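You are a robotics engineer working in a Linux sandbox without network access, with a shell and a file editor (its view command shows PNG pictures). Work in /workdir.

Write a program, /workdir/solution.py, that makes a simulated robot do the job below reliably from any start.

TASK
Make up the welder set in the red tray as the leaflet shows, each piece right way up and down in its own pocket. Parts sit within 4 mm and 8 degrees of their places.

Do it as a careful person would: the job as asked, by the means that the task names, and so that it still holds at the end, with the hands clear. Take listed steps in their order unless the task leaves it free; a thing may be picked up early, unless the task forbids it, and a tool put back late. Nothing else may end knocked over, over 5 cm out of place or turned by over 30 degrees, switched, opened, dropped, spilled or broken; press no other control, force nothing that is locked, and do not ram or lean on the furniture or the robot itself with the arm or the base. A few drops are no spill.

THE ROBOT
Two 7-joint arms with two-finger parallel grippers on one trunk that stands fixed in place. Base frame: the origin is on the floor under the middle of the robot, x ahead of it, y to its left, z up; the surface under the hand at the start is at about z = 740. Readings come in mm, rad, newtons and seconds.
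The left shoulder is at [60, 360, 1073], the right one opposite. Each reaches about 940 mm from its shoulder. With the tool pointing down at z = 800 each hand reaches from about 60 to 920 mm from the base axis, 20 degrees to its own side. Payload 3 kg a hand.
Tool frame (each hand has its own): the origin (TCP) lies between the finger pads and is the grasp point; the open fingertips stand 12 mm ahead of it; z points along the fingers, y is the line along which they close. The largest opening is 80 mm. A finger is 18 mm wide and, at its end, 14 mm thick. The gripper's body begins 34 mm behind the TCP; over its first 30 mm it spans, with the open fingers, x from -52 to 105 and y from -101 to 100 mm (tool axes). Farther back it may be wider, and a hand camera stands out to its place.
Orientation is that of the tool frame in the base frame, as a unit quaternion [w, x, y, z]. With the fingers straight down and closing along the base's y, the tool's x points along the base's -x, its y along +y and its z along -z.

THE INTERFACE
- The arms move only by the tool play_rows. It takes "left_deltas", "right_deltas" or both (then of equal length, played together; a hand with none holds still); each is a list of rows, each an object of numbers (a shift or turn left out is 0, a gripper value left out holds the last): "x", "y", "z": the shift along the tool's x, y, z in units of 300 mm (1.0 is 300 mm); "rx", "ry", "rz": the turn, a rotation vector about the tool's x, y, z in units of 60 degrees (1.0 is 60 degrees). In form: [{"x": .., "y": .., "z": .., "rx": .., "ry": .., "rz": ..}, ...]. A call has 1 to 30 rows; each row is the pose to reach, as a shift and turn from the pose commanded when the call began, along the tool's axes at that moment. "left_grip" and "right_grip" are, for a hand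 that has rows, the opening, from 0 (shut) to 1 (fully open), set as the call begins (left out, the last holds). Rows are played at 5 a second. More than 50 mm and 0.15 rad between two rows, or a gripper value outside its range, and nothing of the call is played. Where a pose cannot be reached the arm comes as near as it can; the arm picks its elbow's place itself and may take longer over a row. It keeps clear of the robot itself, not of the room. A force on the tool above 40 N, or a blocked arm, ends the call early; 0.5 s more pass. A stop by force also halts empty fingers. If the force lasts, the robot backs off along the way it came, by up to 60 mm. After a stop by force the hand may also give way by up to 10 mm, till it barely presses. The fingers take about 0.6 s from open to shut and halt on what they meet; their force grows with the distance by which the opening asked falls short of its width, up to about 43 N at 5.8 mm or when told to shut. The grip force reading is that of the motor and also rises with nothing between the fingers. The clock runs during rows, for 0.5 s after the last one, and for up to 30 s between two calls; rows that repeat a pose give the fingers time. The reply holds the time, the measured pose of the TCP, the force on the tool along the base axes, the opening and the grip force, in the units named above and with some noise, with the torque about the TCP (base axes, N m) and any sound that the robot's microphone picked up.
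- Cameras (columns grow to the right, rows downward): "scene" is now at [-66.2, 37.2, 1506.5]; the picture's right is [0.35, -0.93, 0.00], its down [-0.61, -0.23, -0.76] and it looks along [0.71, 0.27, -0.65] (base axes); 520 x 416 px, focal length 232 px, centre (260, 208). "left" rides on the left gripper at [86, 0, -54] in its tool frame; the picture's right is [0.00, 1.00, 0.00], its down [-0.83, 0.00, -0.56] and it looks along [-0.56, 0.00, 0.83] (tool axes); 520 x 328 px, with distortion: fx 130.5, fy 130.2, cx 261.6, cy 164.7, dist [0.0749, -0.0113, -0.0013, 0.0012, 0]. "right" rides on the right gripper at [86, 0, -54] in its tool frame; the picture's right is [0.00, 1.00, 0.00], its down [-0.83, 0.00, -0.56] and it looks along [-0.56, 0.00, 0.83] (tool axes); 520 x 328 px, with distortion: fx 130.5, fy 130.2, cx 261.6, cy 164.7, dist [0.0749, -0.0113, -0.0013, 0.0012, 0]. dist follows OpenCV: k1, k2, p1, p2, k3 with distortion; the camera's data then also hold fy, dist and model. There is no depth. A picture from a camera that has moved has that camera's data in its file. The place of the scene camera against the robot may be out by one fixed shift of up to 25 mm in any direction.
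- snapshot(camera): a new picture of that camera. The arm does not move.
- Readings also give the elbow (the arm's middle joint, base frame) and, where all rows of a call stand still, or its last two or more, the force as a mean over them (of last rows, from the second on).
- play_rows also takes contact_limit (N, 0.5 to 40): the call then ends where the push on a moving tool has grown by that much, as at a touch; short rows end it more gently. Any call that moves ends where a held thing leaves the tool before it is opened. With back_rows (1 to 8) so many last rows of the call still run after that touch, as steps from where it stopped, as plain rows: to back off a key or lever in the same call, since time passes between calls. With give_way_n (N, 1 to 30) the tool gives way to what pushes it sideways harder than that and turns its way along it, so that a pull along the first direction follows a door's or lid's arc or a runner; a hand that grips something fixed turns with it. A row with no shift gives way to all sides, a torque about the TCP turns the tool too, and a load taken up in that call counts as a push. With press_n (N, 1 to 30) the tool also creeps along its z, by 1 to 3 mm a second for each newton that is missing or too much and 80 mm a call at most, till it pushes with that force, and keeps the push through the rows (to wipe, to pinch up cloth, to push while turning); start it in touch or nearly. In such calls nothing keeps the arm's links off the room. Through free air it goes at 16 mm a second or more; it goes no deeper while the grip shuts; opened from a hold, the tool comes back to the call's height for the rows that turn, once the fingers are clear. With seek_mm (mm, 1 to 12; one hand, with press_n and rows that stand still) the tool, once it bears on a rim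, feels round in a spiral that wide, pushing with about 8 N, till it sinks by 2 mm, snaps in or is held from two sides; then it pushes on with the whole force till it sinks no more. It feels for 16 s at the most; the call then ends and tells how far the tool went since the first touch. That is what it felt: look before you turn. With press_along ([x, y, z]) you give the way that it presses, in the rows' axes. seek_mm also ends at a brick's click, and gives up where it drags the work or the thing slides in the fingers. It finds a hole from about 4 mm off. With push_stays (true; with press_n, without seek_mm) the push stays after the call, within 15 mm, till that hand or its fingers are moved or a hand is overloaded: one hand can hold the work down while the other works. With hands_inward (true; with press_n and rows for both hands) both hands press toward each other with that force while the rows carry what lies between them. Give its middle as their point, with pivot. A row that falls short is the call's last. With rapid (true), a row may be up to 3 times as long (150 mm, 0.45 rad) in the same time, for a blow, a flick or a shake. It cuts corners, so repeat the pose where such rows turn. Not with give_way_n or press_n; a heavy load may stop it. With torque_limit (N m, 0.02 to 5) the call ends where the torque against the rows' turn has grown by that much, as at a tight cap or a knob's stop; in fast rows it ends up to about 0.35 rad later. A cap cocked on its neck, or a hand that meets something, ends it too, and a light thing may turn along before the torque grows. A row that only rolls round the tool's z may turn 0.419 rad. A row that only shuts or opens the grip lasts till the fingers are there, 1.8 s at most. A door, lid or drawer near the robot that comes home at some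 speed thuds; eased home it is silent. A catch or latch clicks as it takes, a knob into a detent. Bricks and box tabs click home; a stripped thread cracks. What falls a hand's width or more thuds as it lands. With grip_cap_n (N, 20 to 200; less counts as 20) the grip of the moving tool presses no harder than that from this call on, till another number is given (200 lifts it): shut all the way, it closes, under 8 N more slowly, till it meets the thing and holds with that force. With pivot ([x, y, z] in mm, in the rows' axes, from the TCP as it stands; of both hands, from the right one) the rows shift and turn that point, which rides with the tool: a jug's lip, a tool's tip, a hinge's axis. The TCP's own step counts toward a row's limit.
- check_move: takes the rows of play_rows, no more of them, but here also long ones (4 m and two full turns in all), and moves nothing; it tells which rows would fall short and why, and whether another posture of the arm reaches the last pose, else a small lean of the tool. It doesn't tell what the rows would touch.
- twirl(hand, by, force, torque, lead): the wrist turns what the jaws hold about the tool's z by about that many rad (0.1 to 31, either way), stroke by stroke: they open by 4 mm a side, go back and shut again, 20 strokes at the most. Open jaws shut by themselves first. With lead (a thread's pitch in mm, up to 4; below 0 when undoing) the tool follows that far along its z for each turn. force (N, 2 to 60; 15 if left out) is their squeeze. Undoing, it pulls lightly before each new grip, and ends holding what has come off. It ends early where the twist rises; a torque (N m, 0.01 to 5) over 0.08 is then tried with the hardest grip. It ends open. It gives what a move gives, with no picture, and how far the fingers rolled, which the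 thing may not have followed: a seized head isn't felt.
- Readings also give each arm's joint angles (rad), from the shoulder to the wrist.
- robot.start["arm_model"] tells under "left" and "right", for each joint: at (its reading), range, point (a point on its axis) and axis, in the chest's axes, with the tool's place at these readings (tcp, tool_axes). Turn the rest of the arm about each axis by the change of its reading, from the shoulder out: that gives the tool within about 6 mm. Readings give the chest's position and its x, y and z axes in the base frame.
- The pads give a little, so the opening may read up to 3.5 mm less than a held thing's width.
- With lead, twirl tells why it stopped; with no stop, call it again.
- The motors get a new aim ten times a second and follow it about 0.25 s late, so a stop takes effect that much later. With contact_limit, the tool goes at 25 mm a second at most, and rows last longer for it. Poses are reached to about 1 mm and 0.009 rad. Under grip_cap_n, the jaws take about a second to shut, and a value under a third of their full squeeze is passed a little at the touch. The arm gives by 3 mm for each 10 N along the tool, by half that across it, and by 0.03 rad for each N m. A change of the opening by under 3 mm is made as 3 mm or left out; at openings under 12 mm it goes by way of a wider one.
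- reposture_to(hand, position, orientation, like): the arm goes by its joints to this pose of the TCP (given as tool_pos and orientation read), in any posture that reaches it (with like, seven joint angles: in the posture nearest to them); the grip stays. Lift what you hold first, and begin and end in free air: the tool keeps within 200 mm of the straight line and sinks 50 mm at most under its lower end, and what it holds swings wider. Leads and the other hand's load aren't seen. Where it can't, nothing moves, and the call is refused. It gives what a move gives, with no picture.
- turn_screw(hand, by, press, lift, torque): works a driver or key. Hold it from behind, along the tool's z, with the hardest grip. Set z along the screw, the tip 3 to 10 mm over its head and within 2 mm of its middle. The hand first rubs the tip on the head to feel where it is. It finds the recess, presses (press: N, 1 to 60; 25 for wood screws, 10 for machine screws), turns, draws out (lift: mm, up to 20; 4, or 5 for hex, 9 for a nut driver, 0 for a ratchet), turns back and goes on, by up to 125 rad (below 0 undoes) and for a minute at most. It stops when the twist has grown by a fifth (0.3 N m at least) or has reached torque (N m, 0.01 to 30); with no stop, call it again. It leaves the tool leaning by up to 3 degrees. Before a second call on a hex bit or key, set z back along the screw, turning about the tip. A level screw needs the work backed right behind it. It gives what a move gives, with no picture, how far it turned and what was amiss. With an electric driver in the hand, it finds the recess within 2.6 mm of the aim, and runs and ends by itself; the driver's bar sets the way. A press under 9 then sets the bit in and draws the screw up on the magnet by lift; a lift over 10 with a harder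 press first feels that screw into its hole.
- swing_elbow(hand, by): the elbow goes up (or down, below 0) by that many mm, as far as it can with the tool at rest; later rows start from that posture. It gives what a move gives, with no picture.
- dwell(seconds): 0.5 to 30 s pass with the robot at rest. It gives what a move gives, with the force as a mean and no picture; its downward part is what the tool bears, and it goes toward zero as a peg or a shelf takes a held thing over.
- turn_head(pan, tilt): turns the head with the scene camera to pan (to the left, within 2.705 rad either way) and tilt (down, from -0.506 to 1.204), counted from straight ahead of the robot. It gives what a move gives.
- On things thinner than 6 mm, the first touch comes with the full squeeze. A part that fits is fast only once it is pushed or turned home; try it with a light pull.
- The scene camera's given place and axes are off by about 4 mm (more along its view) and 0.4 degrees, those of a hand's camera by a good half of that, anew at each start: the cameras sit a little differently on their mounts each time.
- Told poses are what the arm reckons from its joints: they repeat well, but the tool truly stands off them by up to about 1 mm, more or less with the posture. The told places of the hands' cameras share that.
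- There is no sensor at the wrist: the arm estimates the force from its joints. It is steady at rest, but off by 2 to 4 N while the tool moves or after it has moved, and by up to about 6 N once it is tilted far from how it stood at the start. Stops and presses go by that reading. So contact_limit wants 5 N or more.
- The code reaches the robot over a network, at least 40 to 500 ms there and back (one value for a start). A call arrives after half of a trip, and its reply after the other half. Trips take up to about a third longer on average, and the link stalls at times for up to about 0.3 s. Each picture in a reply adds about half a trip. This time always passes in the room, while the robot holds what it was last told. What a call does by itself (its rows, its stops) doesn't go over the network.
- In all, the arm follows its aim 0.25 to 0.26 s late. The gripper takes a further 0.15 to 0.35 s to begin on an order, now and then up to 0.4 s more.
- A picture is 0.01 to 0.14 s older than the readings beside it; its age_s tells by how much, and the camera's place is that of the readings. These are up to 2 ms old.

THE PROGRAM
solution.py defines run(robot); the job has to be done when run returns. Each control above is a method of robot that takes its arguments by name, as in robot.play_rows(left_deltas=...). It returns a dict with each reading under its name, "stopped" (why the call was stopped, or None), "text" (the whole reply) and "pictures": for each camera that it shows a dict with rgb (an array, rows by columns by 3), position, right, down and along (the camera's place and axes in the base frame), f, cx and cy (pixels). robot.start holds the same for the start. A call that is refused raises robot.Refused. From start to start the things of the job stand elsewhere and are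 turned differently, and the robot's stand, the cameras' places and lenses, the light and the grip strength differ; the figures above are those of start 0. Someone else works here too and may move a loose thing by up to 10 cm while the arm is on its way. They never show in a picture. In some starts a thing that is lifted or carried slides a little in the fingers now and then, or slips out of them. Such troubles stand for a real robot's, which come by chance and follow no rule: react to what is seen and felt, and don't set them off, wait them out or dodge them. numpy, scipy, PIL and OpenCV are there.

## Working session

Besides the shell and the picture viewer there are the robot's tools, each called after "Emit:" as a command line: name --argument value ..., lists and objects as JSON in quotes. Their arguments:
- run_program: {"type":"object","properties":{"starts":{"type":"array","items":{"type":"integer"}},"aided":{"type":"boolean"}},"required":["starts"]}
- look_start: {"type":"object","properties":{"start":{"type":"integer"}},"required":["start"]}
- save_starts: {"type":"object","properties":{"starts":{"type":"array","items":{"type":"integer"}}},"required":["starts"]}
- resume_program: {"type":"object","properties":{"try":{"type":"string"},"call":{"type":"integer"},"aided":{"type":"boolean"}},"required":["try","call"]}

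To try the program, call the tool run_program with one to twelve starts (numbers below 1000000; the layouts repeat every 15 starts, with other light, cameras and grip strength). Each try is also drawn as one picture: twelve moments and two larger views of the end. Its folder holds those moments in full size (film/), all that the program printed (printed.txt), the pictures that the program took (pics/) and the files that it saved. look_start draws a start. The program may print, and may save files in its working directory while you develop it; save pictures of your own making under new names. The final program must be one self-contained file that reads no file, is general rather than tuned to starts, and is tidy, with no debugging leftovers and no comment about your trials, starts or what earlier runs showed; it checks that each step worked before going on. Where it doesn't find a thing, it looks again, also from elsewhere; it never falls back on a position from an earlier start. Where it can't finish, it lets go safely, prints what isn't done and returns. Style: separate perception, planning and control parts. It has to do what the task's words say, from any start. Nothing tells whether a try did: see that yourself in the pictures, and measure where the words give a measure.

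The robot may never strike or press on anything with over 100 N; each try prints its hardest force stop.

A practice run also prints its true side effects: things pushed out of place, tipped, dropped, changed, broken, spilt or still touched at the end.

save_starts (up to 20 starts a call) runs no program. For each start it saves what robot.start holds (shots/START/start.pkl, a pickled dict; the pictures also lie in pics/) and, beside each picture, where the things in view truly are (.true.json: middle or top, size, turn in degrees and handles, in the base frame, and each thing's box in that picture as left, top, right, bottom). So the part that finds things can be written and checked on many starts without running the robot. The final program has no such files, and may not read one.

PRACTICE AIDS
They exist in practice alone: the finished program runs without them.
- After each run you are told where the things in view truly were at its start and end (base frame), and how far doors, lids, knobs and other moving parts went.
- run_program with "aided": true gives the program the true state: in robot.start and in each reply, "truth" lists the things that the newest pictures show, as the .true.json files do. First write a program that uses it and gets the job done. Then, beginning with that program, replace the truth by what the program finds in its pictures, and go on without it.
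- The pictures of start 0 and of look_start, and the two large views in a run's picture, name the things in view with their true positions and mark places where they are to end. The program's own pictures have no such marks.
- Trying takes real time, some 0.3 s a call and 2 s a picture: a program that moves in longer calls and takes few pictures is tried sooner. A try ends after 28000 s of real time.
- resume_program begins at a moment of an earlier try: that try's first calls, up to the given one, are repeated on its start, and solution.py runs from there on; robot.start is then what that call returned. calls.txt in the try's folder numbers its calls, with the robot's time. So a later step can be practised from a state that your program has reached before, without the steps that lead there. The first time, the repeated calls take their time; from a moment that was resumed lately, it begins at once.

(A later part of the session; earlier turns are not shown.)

View /workdir/runs/012_start3/film.png

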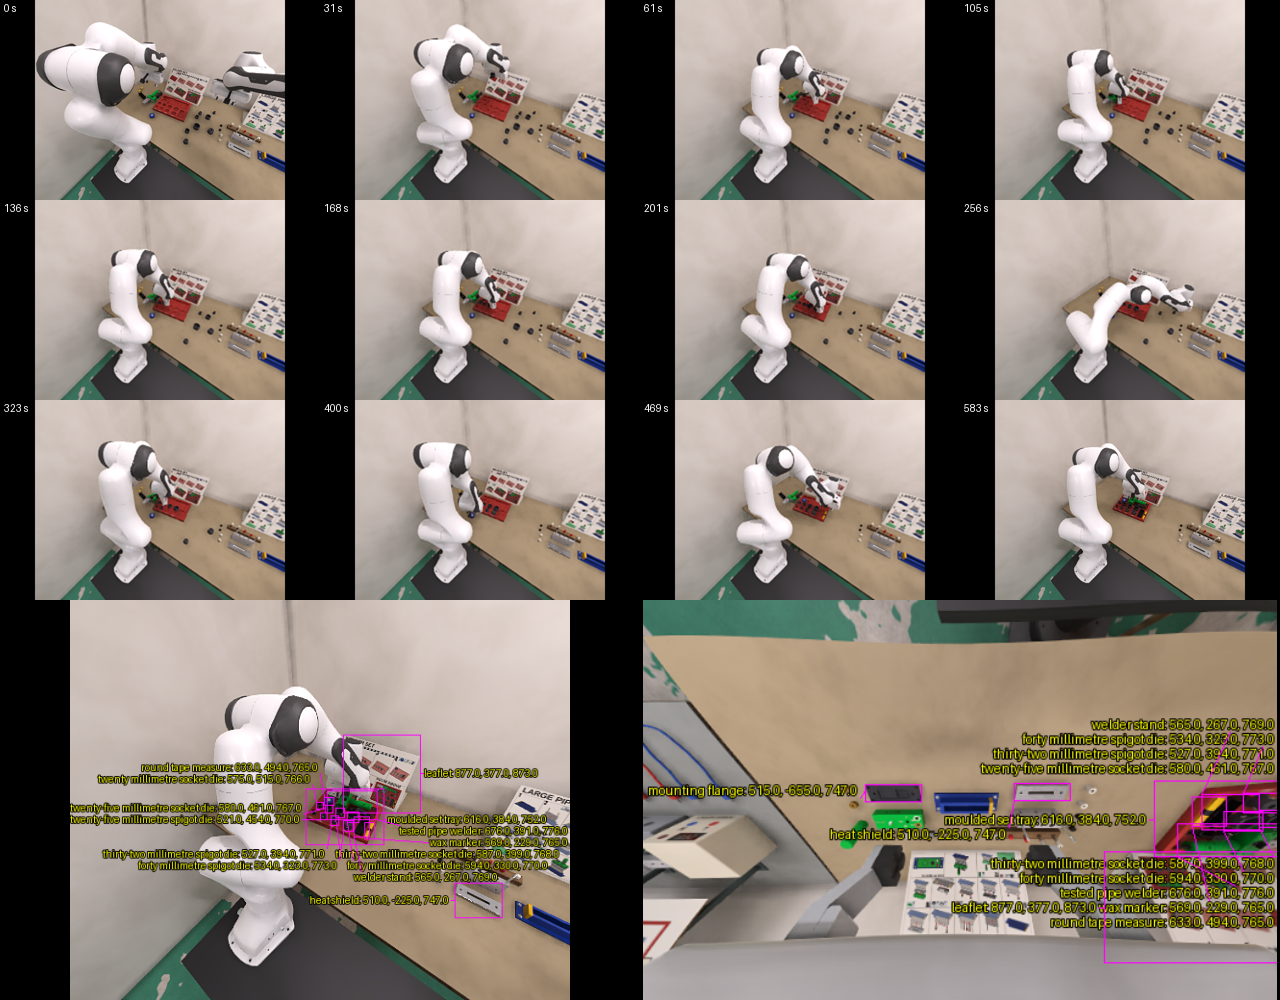

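```bash
cd /workdir; head -120 runs/012_start0/trace.txt | cut -c1-220
```

```text
    0.0     play_rows 0 {} [378.2 424.7 995. ] [ 0.  -0.1  0. ] F [2.2, -1.0, -0.9] o 80.0 elb [ -51.  331. 1379.] 
    5.8     play_rows 3 {} [ 378.1  424.4 1040.3] [ 0.  -0.1  0. ] F [0.4, -1.6, 0.8] o 80.0 elb [ -73.  327. 1369.] 
    7.3     play_rows 14 {'left_grip': 1.0} [ 470.3  782.1 1029.3] [40.  -0.  18.1] F [0.0, 0.7, -1.6] o 80.0 elb [ 206.  478. 1340.] 
   11.0   look 0 survey 
   11.0     play_rows 15 {'left_grip': 1.0} [ 515.   380.  1010.1] [0.3 0.3 9.9] F [0.0, 0.8, 0.4] o 80.0 elb [ 108.  359. 1396.] 
   15.6   look 1 survey 
   15.6     play_rows 14 {'left_grip': 1.0} [ 470.1   17.9 1029.6] [-39.8   0.   17.9] F [0.1, -0.2, -0.3] o 80.0 elb [ 181.  289. 1368.] 
   19.9   look 2 survey 
   19.9     play_rows 18 {'left_grip': 1.0} [ 583.    50.7 1049.4] [-119.8   -0.1   16.6] F [0.2, -1.7, 0.8] o 80.0 elb [ 198.  299. 1362.] 
   25.0     play_rows 18 {'left_grip': 1.0} [ 694.7   83.8 1070.1] [-200.1   -0.3   15.2] F [0.6, -0.4, 0.2] o 80.0 elb [ 245.  343. 1342.] 
   29.5   look 3 survey 
   29.5     play_rows 12 {'left_grip': 1.0} [ 644.9  400.4 1059.9] [-180.1    0.2   10.2] F [0.5, -0.5, 1.1] o 80.0 elb [ 154.  374. 1385.] 
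   33.4   look 4 survey 
   33.4     play_rows 13 {'left_grip': 1.0} [ 659.8  725.3 1070.3] [-150.    -0.1   15.1] F [0.9, -1.7, 0.6] o 80.0 elb [ 204.  476. 1342.] 
   37.4   look 5 survey 
   37.4     play_rows 15 {'left_grip': 1.0} [ 440.3  400.  1010.4] [-170.    -0.1    0.1] F [2.0, -0.2, 0.1] o 80.0 elb [  13.  287. 1388.] 
   41.9   look 6 survey 
   41.9     play_rows 9 {'left_grip': 1.0} [609.3 369.3 850.1] [-164.1   -0.1   -0.2] F [0.6, -0.7, 0.6] o 80.0 elb [ 247.  424. 1333.] 
   56.5   look 7 survey/look_around 
   56.5     play_rows 25 {'left_grip': 1.0} [609.1 369.7 850.1] [-49.1   0.    0. ] F [1.6, -1.4, 0.1] o 80.0 elb [ 248.  380. 1339.] 
   63.5   look 8 survey/look_around 
   63.5     play_rows 25 {'left_grip': 1.0} [608.9 370.2 850. ] [66.1 -0.1  0.1] F [1.0, -0.2, 0.0] o 80.0 elb [ 249.  341. 1339.] 
   70.6   look 9 survey/look_around 
   70.6 FOUND {'20 mm socket die': (array([725. ,  -5.3, 739.9]), 0), '25 mm socket die': (array([527.4,  53.5, 739.9]), 0), '32 mm socket die': (array([665.8, 155.5, 739.9]), 0), '40 mm socket die': (array([447.1, 106.8
   70.6 ===== 20 mm socket die
   70.6 PLAN 20 mm socket die 0.0+0.2 True [725.   -5.3 766.9 -99.   -0.   -0. ] drop 0.0 open 54
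   70.6     play_rows 18 {'left_grip': 0.675} [666.7 182.3 827.5] [-16.2   0.1   0. ] F [1.1, -0.8, 0.0] o 54.0 elb [ 300.  309. 1288.] 
   92.9     play_rows 18 {'left_grip': 0.675} [724.3  -5.6 805.9] [-99.2  -0.   -0. ] F [1.7, -0.7, -0.4] o 54.0 elb [ 354.  251. 1164.] 
   97.5     play_rows 2 {'left_grip': 0.675} [725.4  -4.9 800.4] [-99.    0.2   0. ] F [0.3, -0.4, 0.0] o 54.0 elb [ 355.  250. 1160.] 
   98.8   look 10 put_in/take/check_piece ([726.0, -5.0, 754.0], 95.0, 0, 'in tool', array([-0. ,  0.5, 46.4]))
   98.8       fit refit ['20 mm socket die'] 0.92 91 [-0.4  0.   0. ] [-0.  0. -0.]
   98.8     play_rows 2 {} [725.4  -5.  799.6] [-99.    0.2   0. ] F [0.6, 1.1, -0.8] o 54.0 elb [ 355.  250. 1160.] 
  100.7     play_rows 7 {'contact_limit': 8} [724.3  -5.1 767.4] [-99.1   0.2   0. ] F [1.7, -1.8, 1.1] o 54.0 elb [ 359.  246. 1140.] 
  103.0     play_rows 1 {'left_grip': 0.0} [724.4  -4.9 767.3] [-99.    0.2   0. ] F [1.9, -1.8, 0.9] o 30.4 elb [ 359.  246. 1140.] 
  104.6   look 11 put_in/take ([725.0, -5.0, 754.0], 95.0, 0, 'in tool', array([-0. ,  0.6, 13.3]))
  104.6       fit refit ['20 mm socket die'] 0.79 78 [-0.9  0.3  0. ] [-0. -0.  0.]
  104.6     play_rows 4 {} [724.1  -5.2 816.2] [-99.    0.2   0. ] F [1.1, -1.6, -0.1] o 30.4 elb [ 352.  252. 1171.] 
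  107.4     play_rows 25 {} [580.1 503.5 815.9] [-103.6    0.1   -0.1] F [0.4, -0.8, -1.9] o 30.4 elb [ 241.  467. 1323.] 
  113.3   look 12 put_in/insert/line_up ([580.0, 503.0, 803.0], 91.0, 0, 'in tool', array([-0.5,  0. , 12.9]))
  113.3       fit refit_tray [] 0.88 401 [-0.3  0.3 -0. ] [-0.   0.   0.1]
  113.3     play_rows 2 {} [579.7 503.9 796.9] [-103.6    0.1   -0.1] F [2.5, -0.1, 0.0] o 30.4 elb [ 251.  472. 1313.] 
  115.3   look 13 put_in/insert/line_up ([580.0, 504.0, 784.0], 91.0, 0, 'in tool', array([ 0.2,  0.2, 12.9]))
  115.3       fit refit_tray [] 0.75 343 [-0.3  0.2 -0. ] [-0.  0. -0.]
  115.3     play_rows 2 {} [579.8 504.  794.5] [-104.2    0.    -0.2] F [1.1, 0.2, 0.0] o 30.4 elb [ 252.  473. 1311.] 
  117.3     play_rows 7 {'contact_limit': 6} [579.8 505.  778.9] [-104.2    0.    -0.2] F [-0.4, -0.3, 2.5] o 30.4 elb [ 261.  477. 1302.] 
  119.7     play_rows 1 {'left_grip': 0.505} [579.9 505.  777.8] [-104.2    0.    -0.2] F [0.2, -0.6, -0.1] o 40.4 elb [ 262.  477. 1302.] 
  121.2     play_rows 3 {} [579.5 504.2 810. ] [-104.2    0.    -0.2] F [0.4, -0.5, -1.5] o 40.4 elb [ 244.  469. 1320.] 
  122.7   look 14 put_in/insert ([580.0, 505.0, 766.0], 90.0, 0, 'in tool', array([ 1. ,  0.3, 44. ]))
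  122.7       fit refit_tray [] 0.86 409 [ 0.6 -0.1 -0. ] [-0. -0.  0.]
  122.7       fit is_seated ['20 mm socket die'] 0.91 65 [-0.1  0.  -0.5] [-0.2 -0.4 -0. ]
  122.7       fit is_seated ['20 mm socket die'] 0.91 65 [-0.1  0.  -6.5] [-0.3 -0.4 -0. ]
  122.7 ===== 25 mm socket die
  122.7 PLAN 25 mm socket die 0.0+0.1 True [ 527.4   53.5  766.9 -121.1   -0.    -0. ] drop 0.0 open 59
  122.7     play_rows 2 {'left_grip': 0.7375} [579.9 504.2 813.7] [-104.2   -0.    -0. ] F [0.2, 0.1, -1.6] o 59.4 elb [ 242.  468. 1322.] 
  125.5     play_rows 17 {'left_grip': 0.7375} [527.3  53.2 813.2] [-120.8   -0.2   -0. ] F [-0.7, -0.6, 0.0] o 59.4 elb [ 282.  310. 1307.] 
  129.8     play_rows 2 {'left_grip': 0.7375} [527.9  53.7 801.6] [-120.8   -0.2   -0.1] F [0.5, -0.1, -0.5] o 59.4 elb [ 288.  308. 1301.] 
  131.0   look 15 put_in/take/check_piece ([528.0, 54.0, 755.0], -78.0, 0, 'in tool', array([ 0.4,  0.1, 46.6]))
  131.0       fit refit ['25 mm socket die'] 0.83 104 [0.4 0.8 0. ] [-0.  0.  0.]
  131.0     play_rows 2 {} [527.8  53.7 801.8] [-120.8   -0.2   -0. ] F [0.5, -0.2, -0.4] o 59.4 elb [ 288.  308. 1301.] 
  133.0     play_rows 7 {'contact_limit': 8} [527.7  54.2 766.9] [-120.9   -0.3    0. ] F [0.2, -0.1, 0.6] o 59.4 elb [ 305.  301. 1281.] 
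  135.3     play_rows 1 {'left_grip': 0.0} [527.7  54.4 766.9] [-120.8   -0.3    0. ] F [-0.1, -0.1, 0.6] o 35.4 elb [ 305.  301. 1281.] 
  137.3   look 16 put_in/take ([527.0, 54.0, 755.0], -78.0, 0, 'in tool', array([-0.7, -0.3, 11.9]))
  137.3       fit refit ['25 mm socket die'] 0.83 79 [-0.4  0.5  0. ] [-0.  0.  0.]
  137.3     play_rows 3 {} [527.9  54.5 806.3] [-120.8   -0.3    0. ] F [0.9, -0.9, 0.1] o 35.4 elb [ 286.  310. 1304.] 
  139.9     play_rows 19 {} [581.6 449.8 806.4] [-118.8   -0.     0.2] F [-0.2, -0.9, -0.4] o 35.4 elb [ 249.  457. 1321.] 
  144.6   look 17 put_in/insert/line_up ([581.0, 450.0, 794.0], -76.0, 0, 'in tool', array([-0.1, -0.6, 12.4]))
  144.6       fit refit_tray [] 0.73 538 [-0.2  0.1 -0. ] [-0.  0. -0.]
  144.6     play_rows 2 {} [580.7 449.6 796.7] [-118.9    0.     0.3] F [0.2, -1.2, 0.2] o 35.4 elb [ 255.  459. 1316.] 
  146.6   look 18 put_in/insert/line_up ([581.0, 450.0, 784.0], -76.0, 0, 'in tool', array([ 0.4,  0.1, 12.7]))
  146.6       fit refit_tray [] 0.75 494 [-0.1  0.  -0. ] [-0.  0. -0.]
  146.6     play_rows 2 {} [580.2 450.1 793.5] [-118.8    0.     0.3] F [0.0, -0.9, -0.5] o 35.4 elb [ 256.  460. 1314.] 
  148.6     play_rows 7 {'contact_limit': 6} [580.4 449.9 779. ] [-118.8    0.     0.3] F [0.2, 0.1, 0.8] o 35.4 elb [ 265.  463. 1306.] stopped in row 7 (left hand): the force on the tool changed by as much as was asked
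  151.2     dwell 0 {'seconds': 0.5} [580.4 449.9 779. ] [-118.8    0.     0.3] F [0.3, -0.3, 0.8] o 35.4 elb [ 265.  463. 1306.] 
  152.6     play_rows 1 {'left_grip': 0.5675} [580.4 449.9 779. ] [-118.8   -0.3   -0.1] F [-0.1, -0.2, 0.8] o 45.4 elb [ 265.  464. 1305.] 
  153.9     play_rows 3 {} [580.5 449.7 814.8] [-118.8   -0.3   -0.1] F [1.1, 0.4, 1.3] o 45.4 elb [ 244.  456. 1325.] 
  155.4   look 19 put_in/insert ([581.0, 450.0, 767.0], -76.0, 0, 'in tool', array([ 0.6,  0.6, 47.8]))
  155.4       fit refit_tray [] 0.80 592 [-0.1 -0.2 -0. ] [-0.  0.  0.]
  155.4       fit is_seated ['25 mm socket die'] 0.82 76 [ 0.  -0.   0.2] [0.6 0.1 0. ]
  155.4       fit is_seated ['25 mm socket die'] 0.82 76 [ 0.  -0.  -5.8] [0.6 0.1 0. ]
  155.4 ===== 32 mm socket die
  155.4 PLAN 32 mm socket die 0.0+0.1 True [ 665.8  155.5  766.9 -133.    -0.    -0. ] drop 0.0 open 66
  155.4     play_rows 2 {'left_grip': 0.825} [580.4 449.8 816. ] [-118.8   -0.3   -0.1] F [0.9, 0.4, 1.4] o 66.5 elb [ 243.  455. 1326.] 
  158.3     play_rows 12 {'left_grip': 0.825} [666.4 155.5 816.8] [-132.7   -0.    -0. ] F [0.1, -0.3, 0.2] o 66.5 elb [ 324.  358. 1265.] 
  161.6     play_rows 2 {'left_grip': 0.825} [665.7 156.  805.3] [-133.1    0.1   -0. ] F [0.5, -1.9, 1.0] o 66.5 elb [ 328.  358. 1259.] 
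  162.9   look 20 put_in/take/check_piece ([666.0, 155.0, 756.0], -28.0, 0, 'in tool', array([-0.5,  0.8, 49.3]))
  162.9       fit refit ['32 mm socket die'] 0.85 127 [ 0.2 -0.3  0. ] [-0. -0.  0.]
  162.9     play_rows 2 {} [665.6 155.8 805.4] [-133.1    0.1   -0. ] F [0.1, -1.8, 1.1] o 66.5 elb [ 328.  358. 1259.] 
  164.8     play_rows 8 {'contact_limit': 8} [666.2 155.1 767.1] [-133.1    0.1   -0. ] F [1.2, 0.1, -0.3] o 66.5 elb [ 343.  354. 1236.] 
  167.3     play_rows 1 {'left_grip': 0.0} [666.2 155.1 767.3] [-133.1    0.1   -0. ] F [1.2, 0.4, -0.1] o 42.4 elb [ 343.  354. 1237.] 
  169.4   look 21 put_in/take ([666.0, 155.0, 756.0], -28.0, 0, 'in tool', array([-0.2, -0.1, 11.3]))
  169.4       fit refit ['32 mm socket die'] 0.66 113 [0.4 0.3 0. ] [ 0. -0. -0.]
  169.4     play_rows 3 {} [666.1 155.1 807.5] [-133.1    0.1   -0. ] F [0.6, -0.2, 0.1] o 42.4 elb [ 328.  358. 1260.] 
  171.8     play_rows 12 {} [580.6 388.  808. ] [-133.8   -0.    -0.1] F [1.2, -1.7, -1.6] o 42.4 elb [ 254.  444. 1322.] 
  175.1   look 22 put_in/insert/line_up ([581.0, 388.0, 797.0], -29.0, 0, 'in tool', array([ 0.3,  0.3, 11. ]))
  175.1       fit refit_tray [] 0.66 560 [ 0.2 -0.2 -0. ] [-0.  -0.  -0.1]
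  175.1     play_rows 2 {} [581.6 387.3 797.6] [-134.4   -0.1    0. ] F [0.0, 1.2, -1.4] o 42.4 elb [ 261.  446. 1316.] 
  177.1   look 23 put_in/insert/line_up ([582.0, 387.0, 787.0], -29.0, 0, 'in tool', array([ 0.1,  0.5, 10.6]))
  177.1       fit refit_tray [] 0.67 547 [ 0.3  0.5 -0. ] [ 0. -0. -0.]
  177.1     play_rows 2 {} [581.7 387.5 794.8] [-134.2   -0.2   -0.2] F [2.0, -0.2, -0.5] o 42.4 elb [ 262.  446. 1314.] 
  179.1     play_rows 7 {'contact_limit': 6} [582.  387.7 779.2] [-134.4   -0.    -0.1] F [0.5, -0.5, 2.1] o 42.4 elb [ 272.  449. 1305.] 
  181.4     play_rows 1 {'left_grip': 0.655} [581.8 388.  778. ] [-134.4   -0.    -0.1] F [2.0, -1.0, -0.1] o 52.5 elb [ 273.  449. 1304.] 
  182.8     play_rows 3 {} [581.3 388.3 814.8] [-134.2   -0.    -0.1] F [0.7, -0.3, -0.8] o 52.5 elb [ 250.  443. 1326.] 
  184.2   look 24 put_in/insert ([582.0, 387.0, 768.0], -29.0, 0, 'in tool', array([-0.4,  1.4, 46.8]))
  184.2       fit refit_tray [] 0.79 608 [-0.1 -0.4 -0. ] [-0. -0.  0.]
  184.2       fit is_seated ['32 mm socket die'] 0.85 96 [ 0.1 -0.1 -0.2] [1.  0.3 0. ]
  184.2       fit is_seated ['32 mm socket die'] 0.85 96 [ 0.1 -0.1 -6.1] [1.  0.3 0. ]
  184.2 ===== 40 mm socket die
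  184.2 PLAN 40 mm socket die 0.0+0.1 True [ 447.1  106.8  766.9 -132.9   -0.    -0. ] drop 0.0 open 74
  184.2     play_rows 2 {'left_grip': 0.925} [581.6 388.4 818.1] [-134.4   -0.    -0.1] F [1.7, -0.5, -0.4] o 74.5 elb [ 248.  442. 1327.] 
  187.0     play_rows 12 {'left_grip': 0.925} [446.7 106.5 818.1] [-133.    -0.     0.3] F [0.7, -0.7, 1.0] o 74.5 elb [ 233.  331. 1348.] 
  190.3     play_rows 2 {'left_grip': 0.925} [446.9 106.7 808.4] [-133.     0.1    0.2] F [-0.1, 0.1, 0.6] o 74.5 elb [ 241.  330. 1343.] 
  191.6   look 25 put_in/take/check_piece ([447.0, 108.0, 758.0], -118.0, 0, 'in tool', array([ 0.8, -0.9, 50.4]))
  191.6       fit refit ['40 mm socket die'] 0.90 151 [0.2 1.2 0. ] [ 0. -0.  0.]
  191.6     play_rows 2 {} [447.6 108.2 808.6] [-133.     0.1    0.2] F [-0.4, -0.9, 0.5] o 74.5 elb [ 241.  331. 1343.] 
  193.5     play_rows 9 {'contact_limit': 8} [447.6 108.1 766.6] [-133.1    0.1    0.2] F [0.4, -1.2, 1.3] o 74.5 elb [ 273.  320. 1318.] 
  196.2     play_rows 1 {'left_grip': 0.0} [447.7 108.2 766.7] [-133.     0.1    0.2] F [0.8, -1.2, 1.1] o 50.2 elb [ 272.  320. 1318.] 
  198.2   look 26 put_in/take ([447.0, 108.0, 758.0], -118.0, 0, 'in tool', array([-0.7, -0.4,  8.7]))
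  198.2       fit refit ['40 mm socket die'] 0.65 134 [ 0.4  0.7 -0. ] [ 0. -0.  0.]
  198.2     play_rows 3 {} [447.3 108.4 806.5] [-133.    -0.     0.3] F [1.5, -0.1, -0.7] o 50.2 elb [ 243.  330. 1342.] 
  200.7     play_rows 13 {} [582.7 318.4 806.3] [-133.8    0.1    0.3] F [0.4, 0.8, -0.1] o 50.2 elb [ 265.  421. 1320.] 
```

```bash
cd /workdir; cat > dev/tr.sh <<'EOF'
#!/bin/bash
# dev/tr.sh RUN FROM TO : condensed trace between two clock times
awk -v a=$2 -v b=$3 '$1+0>=a && $1+0<=b' /workdir/runs/$1/trace.txt | sed -e 's/ elb \[[^]]*\]//' -e 's/play_rows/pr/' -e 's/put_in\///' -e 's/array//g' -e 's/  */ /g' -e "s/'left_grip'/g/" -e "s/'contact_limit'/cl/" -e 's/(left hand): the force on the tool changed by as much as was asked/TOUCH/' | cut -c1-${4:-230}
EOF
chmod +x dev/tr.sh; dev/tr.sh 012_start3 210 275; echo ....; dev/tr.sh 012_start3 420 490; grep -n "stopped" runs/012_start4/trace.txt | grep -v "as much as" | cut -c1-400
```

```text
 210.8 pr 16 {g: 0.525} [768. 5.6 821.8] [-170.9 -0. 9.8] F [-0.5, -0.4, 0.0] o 41.8 
 214.8 pr 2 {g: 0.525} [769.4 6.4 801.5] [-170.8 -0. 9.8] F [1.6, 0.6, -1.1] o 41.8 
 216.0 look 30 take/check_piece ([770.0, 7.0, 755.0], 81.0, 0, 'in tool', ([-7.2, -0.5, 45.9]))
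 216.0 fit refit ['20 mm spigot die'] 0.71 63 [-0.7 1.2 0. ] [-0. 0. -0.]
 216.0 pr 2 {} [768.1 7.5 802.7] [-170.9 -0. 9.9] F [1.6, 0.2, -0.9] o 41.8 
 217.7 pr 8 {cl: 8} [767.8 6.6 765.9] [-170.9 -0. 9.8] F [0.1, -0.5, -1.6] o 41.8 
 220.1 pr 1 {g: 0.0} [767.9 6.8 766.1] [-171.2 -0. 9.9] F [-0.1, -0.2, -1.0] o 18.5 
 222.0 look 31 take ([770.0, 7.0, 755.0], 81.0, 0, 'in tool', ([ 0.2, 0.1, 11.3]))
 222.0 fit refit ['20 mm spigot die'] 0.55 46 [-0.2 0.1 0. ] [-0. 0. 0.]
 222.0 pr 4 {} [767.6 7.1 829.4] [-171.2 -0. 9.9] F [1.5, -1.4, -0.3] o 0.0 stopped in row 4 (left hand): the held thing left the tool; the commanded pose is now the measured one
 224.3 dwell 0 {'seconds': 0.5} [767.9 7. 829.1] [-171.2 -0. 9.9] F [1.5, -1.7, -0.3] o 0.0 
 225.6 PRINT 20 mm spigot die: it slipped out of the fingers.
 225.6 pr 2 {} [767.9 7. 829.1] [-171.2 -0. 9.9] F [1.5, -1.6, -0.4] o 0.0 
 226.8 pr 7 {g: 1.0} [754. 26.2 869.9] [-190.7 0. -0.2] F [-0.3, -1.2, 0.5] o 80.0 
 229.3 look 32 search/look_around ([771.0, 7.0, 755.0], 92.0, 0, 'in tool', ([ 20.7, 15.7, 114.8]))
 229.3 pr 25 {g: 1.0} [754.4 25.9 869.6] [-76. -0. -0.2] F [1.4, -1.0, -0.5] o 80.0 
 235.9 look 33 search/look_around ([771.0, 7.0, 755.0], 92.0, 0, 'in tool', ([-22. , 11.6, 114.7]))
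 235.9 pr 25 {g: 1.0} [754.4 26.3 869.6] [39.3 0. 0.1] F [0.6, -0.6, 0.1] o 80.0 
 242.5 look 34 search/look_around ([771.0, 7.0, 755.0], 92.0, 0, 'in tool', ([ -0.9, -25.5, 114.6]))
 242.5 FOUND {'20 mm spigot die': (([769.8, 7.9, 739.8]), 0)}
 242.5 PLAN 20 mm spigot die 1.5+1.2 True [ 769.1 7.8 765.8 -171.1 0. 10. ] drop 0.0 open 42
 242.5 pr 24 {g: 0.525} [761.8 17.3 836.9] [-65.9 -0.2 4.9] F [1.3, 0.0, -0.7] o 42.0 
 250.4 pr 24 {g: 0.525} [768.6 7.1 804.7] [-171.5 0. 9.9] F [0.1, -1.0, 0.6] o 42.0 
 255.9 pr 2 {g: 0.525} [769.4 7.6 802.1] [-171.4 0.1 9.9] F [2.0, 0.7, -0.8] o 42.0 
 257.1 look 35 take/check_piece ([771.0, 7.0, 755.0], 92.0, 0, 'in tool', ([-6.6, 0.8, 46.7]))
 257.1 fit refit ['20 mm spigot die'] 0.72 63 [-0.5 -0.2 0. ] [-0. 0. 0.]
 257.1 pr 2 {} [769.4 7.6 802.1] [-171.4 0.1 9.9] F [2.0, 0.5, -0.9] o 42.0 
 258.8 pr 8 {cl: 8} [768.2 7.4 765.2] [-171.4 0.1 9.9] F [1.4, -0.1, -0.1] o 42.0 
 261.2 pr 1 {g: 0.0} [768.4 7.7 765.4] [-171. 0.1 9.9] F [0.8, 0.3, 0.7] o 18.7 
 263.1 look 36 take ([771.0, 8.0, 755.0], 92.0, 0, 'in tool', ([ 0.8, 0.1, 10.7]))
 263.1 fit refit ['20 mm spigot die'] 0.56 49 [-0. 0.7 0. ] [-0. 0. 0.]
 263.1 pr 4 {} [768.2 7.7 828.7] [-171. 0.1 9.9] F [1.0, 0.5, -1.4] o 18.7 
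 265.5 pr 26 {} [514.7 507.4 829.4] [-129. 0. 9.9] F [1.9, -0.2, -1.1] o 18.7 
 271.5 look 37 insert/line_up ([516.0, 509.0, 819.0], 134.0, 0, 'in tool', ([ 0.2, -0. , 10.6]))
 271.5 fit refit_tray [] 0.80 409 [ 0. -0. 0.] [-0. -0. 0.]
 271.5 pr 3 {} [513.9 507.3 795. ] [-129.1 0. 9.9] F [-0.1, -0.3, -0.1] o 18.7 
 273.4 look 38 insert/line_up ([515.0, 509.0, 785.0], 134.0, 0, 'in tool', ([ 0.3, -0.2, 10.2]))
 273.4 fit refit_tray [] 0.64 261 [-0.5 0.2 -0. ] [-0. -0. 0.]
 273.4 pr 2 {} [513.8 507.5 792.9] [-129. 0. 9.9] F [2.4, -1.2, -0.9] o 18.7 
....
 421.8 pr 14 {g: 0.475} [655.8 858.4 814.7] [13.4 0.1 -0. ] F [1.1, -0.3, -0.2] o 37.8 
 425.4 pr 2 {g: 0.475} [655.5 858. 787.9] [13.4 0.1 -0. ] F [0.7, 0.9, 0.4] o 37.8 
 426.6 look 61 take/check_piece ([657.0, 858.0, 748.0], -76.0, 0, 'in tool', ([-1.4, -0.4, 39.9]))
 426.6 fit refit ['wax marker'] 0.83 86 [ 0.6 -0. 0. ] [-0. 0. 0.1]
 426.6 pr 2 {} [656.3 858.3 787.6] [13.4 0.1 -0. ] F [1.2, 0.2, -0.6] o 37.8 
 428.3 pr 7 {cl: 8} [656.3 858.1 756.8] [13.4 0.1 -0. ] F [0.5, -0.5, 0.8] o 37.8 
 430.5 pr 1 {g: 0.0} [656.3 858. 756.9] [13.4 0.1 -0. ] F [0.7, -0.7, 0.9] o 15.5 
 431.9 look 62 take ([657.0, 858.0, 748.0], -76.0, 0, 'in tool', ([-0.7, -0.2, 8.9]))
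 431.9 fit refit ['wax marker'] 0.84 64 [0.2 0.3 0. ] [-0. 0. 0.]
 431.9 pr 5 {} [656.7 857.8 828.4] [13.4 0.1 -0. ] F [0.8, 0.8, -0.5] o 15.5 
 434.6 pr 16 {} [611.9 543.7 828.7] [9.5 0.1 0.3] F [0.6, 0.9, 0.1] o 15.5 
 438.7 pr 16 {} [569. 229.1 828.5] [ 5.6 -0. -0.1] F [0.2, 0.4, 0.3] o 15.5 
 442.7 look 63 insert/line_up ([570.0, 229.0, 819.0], -84.0, 0, 'in tool', ([-1. , -0.2, 9.5]))
 442.7 fit refit_tray [] 0.84 269 [-0.7 -0.1 -0. ] [-0. 0. 0.1]
 442.7 pr 3 {} [568.1 229.1 786.6] [ 5.6 -0. -0.1] F [0.8, -1.1, 0.0] o 15.5 
 444.7 look 64 insert/line_up ([569.0, 229.0, 778.0], -84.0, 0, 'in tool', ([-0.9, -0.2, 8.6]))
 444.7 fit refit_tray [] 0.79 169 [0.2 0.2 0. ] [ 0. -0. -0.1]
 444.7 pr 2 {} [568.1 229.2 784.1] [ 5.6 -0. -0.1] F [0.6, 0.2, 0.6] o 15.5 
 446.4 pr 3 {cl: 6} [568. 229.3 776.5] [ 5.6 -0. -0.1] F [0.9, -1.9, -0.1] o 15.5 
 447.8 pr 1 {g: 0.31875} [568. 229.3 776.5] [ 5.6 -0. -0.1] F [0.8, -2.0, -0.1] o 25.4 
 449.0 pr 3 {} [567.7 229.3 807.3] [ 5.6 -0. -0.1] F [1.9, -0.9, -0.1] o 25.4 
 450.4 look 65 insert ([569.0, 229.0, 765.0], -84.0, 0, 'in tool', ([-1.2, -0.4, 42.3]))
 450.4 fit refit_tray [] 0.90 285 [ 0.4 -0.2 0. ] [0. 0. 0.1]
 450.4 fit is_seated ['wax marker'] 0.69 79 [-0.1 -0.1 3.2] [-0.2 3.3 -0. ]
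 450.4 fit is_seated ['wax marker'] 0.69 78 [-0.1 -0.1 -0.8] [-0.2 3.3 -0. ]
 450.4 PRINT wax marker: it does not seem to be down in its pocket.
 450.4 pr 2 {} [567.6 229.7 829.5] [ 5.6 -0. -0.1] F [1.4, 0.4, 0.8] o 25.4 
 452.2 pr 11 {g: 1.0} [568.1 229.9 870.2] [50.6 0.2 0.1] F [0.4, 0.1, 1.1] o 79.8 
 455.7 look 66 search/look_around ([569.0, 229.0, 765.0], -84.0, 0, 'in tool', ([ 0. , -1.5, 105.2]))
 455.7 pr 25 {g: 1.0} [567.9 229.7 870.4] [-64.5 0. 0.2] F [1.4, -1.6, 2.6] o 79.8 
 462.4 look 67 search/look_around ([569.0, 229.0, 765.0], -84.0, 0, 'in tool', ([ -1.4, 0.6, 105.4]))
 462.4 pr 25 {g: 1.0} [568.5 229.9 870.3] [-179.4 -0.2 -0.2] F [0.5, -0.6, 0.0] o 79.8 
 469.0 swing_elbow 0 {'hand': 'left', 'by': 300} [568.1 229.6 870.2] [-179.4 -0.2 -0.2] F [2.0, -0.4, 0.2] o 79.8 
 470.6 look 68 search/look_around ([569.0, 229.0, 765.0], -84.0, 0, 'in tool', ([ 1.3, 1. , 105.2]))
 470.6 fit refit_tray [] 0.77 1157 [-0.4 0.2 -0. ] [-0. 0. 0.]
 470.6 fit is_seated ['wax marker'] 0.77 108 [-0.1 -0.1 2.5] [-0.5 -0.6 0. ]
 470.6 fit is_seated ['wax marker'] 0.77 108 [-0.1 -0.1 -1.4] [-0.5 -0.7 0. ]
 470.6 FOUND {}
 470.6 ===== welder stand
 470.6 PLAN welder stand 0.0+5.1 True [569.2 755.8 766.8 72.5 0. 0. ] drop 8.5 open 62
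 470.6 pr 27 {g: 0.775} [568.7 492.9 848.5] [-53.4 -0.2 -0.4] F [2.3, -1.0, 0.3] o 61.7 
 478.4 pr 27 {g: 0.775} [568.6 755.8 829.4] [72.5 -0.3 0.1] F [-0.5, 0.0, -0.2] o 61.7 
 484.6 pr 2 {g: 0.775} [569.8 755.8 809.7] [72.5 0.1 -0.2] F [0.9, -1.0, -0.4] o 61.7 
 485.8 look 69 take/check_piece ([570.0, 756.0, 759.0], -18.0, 0, 'in tool', ([-0. , -0.2, 50.7]))
 485.8 fit refit ['welder stand'] 0.87 133 [0.1 0.1 0. ] [ 0. 0. -0.1]
 485.8 pr 2 {} [569.8 755.8 809.9] [72.5 0.1 -0.2] F [1.1, -0.8, -0.4] o 61.7 
 487.4 pr 9 {cl: 8} [569.4 756.4 767.2] [72.5 0.1 -0.2] F [0.6, 0.2, -0.5] o 61.7 
 490.0 pr 1 {g: 0.0} [569.3 756.3 767.3] [72.5 0.1 -0.2] F [-0.4, -0.4, 0.1] o 39.5 
64:  157.6     play_rows 1 {'left_grip': 0.5075000000000001} [599.2 494.9 777.6] [-129.9   -0.     9.7] F [-0.9, -0.3, 4.5] o 40.7 elb [ 273.  460. 1299.] stopped in row 1 (left hand): the force on the tool passed its limit at 40 N (the readings are from after the stop); the commanded pose is now the measured one
```

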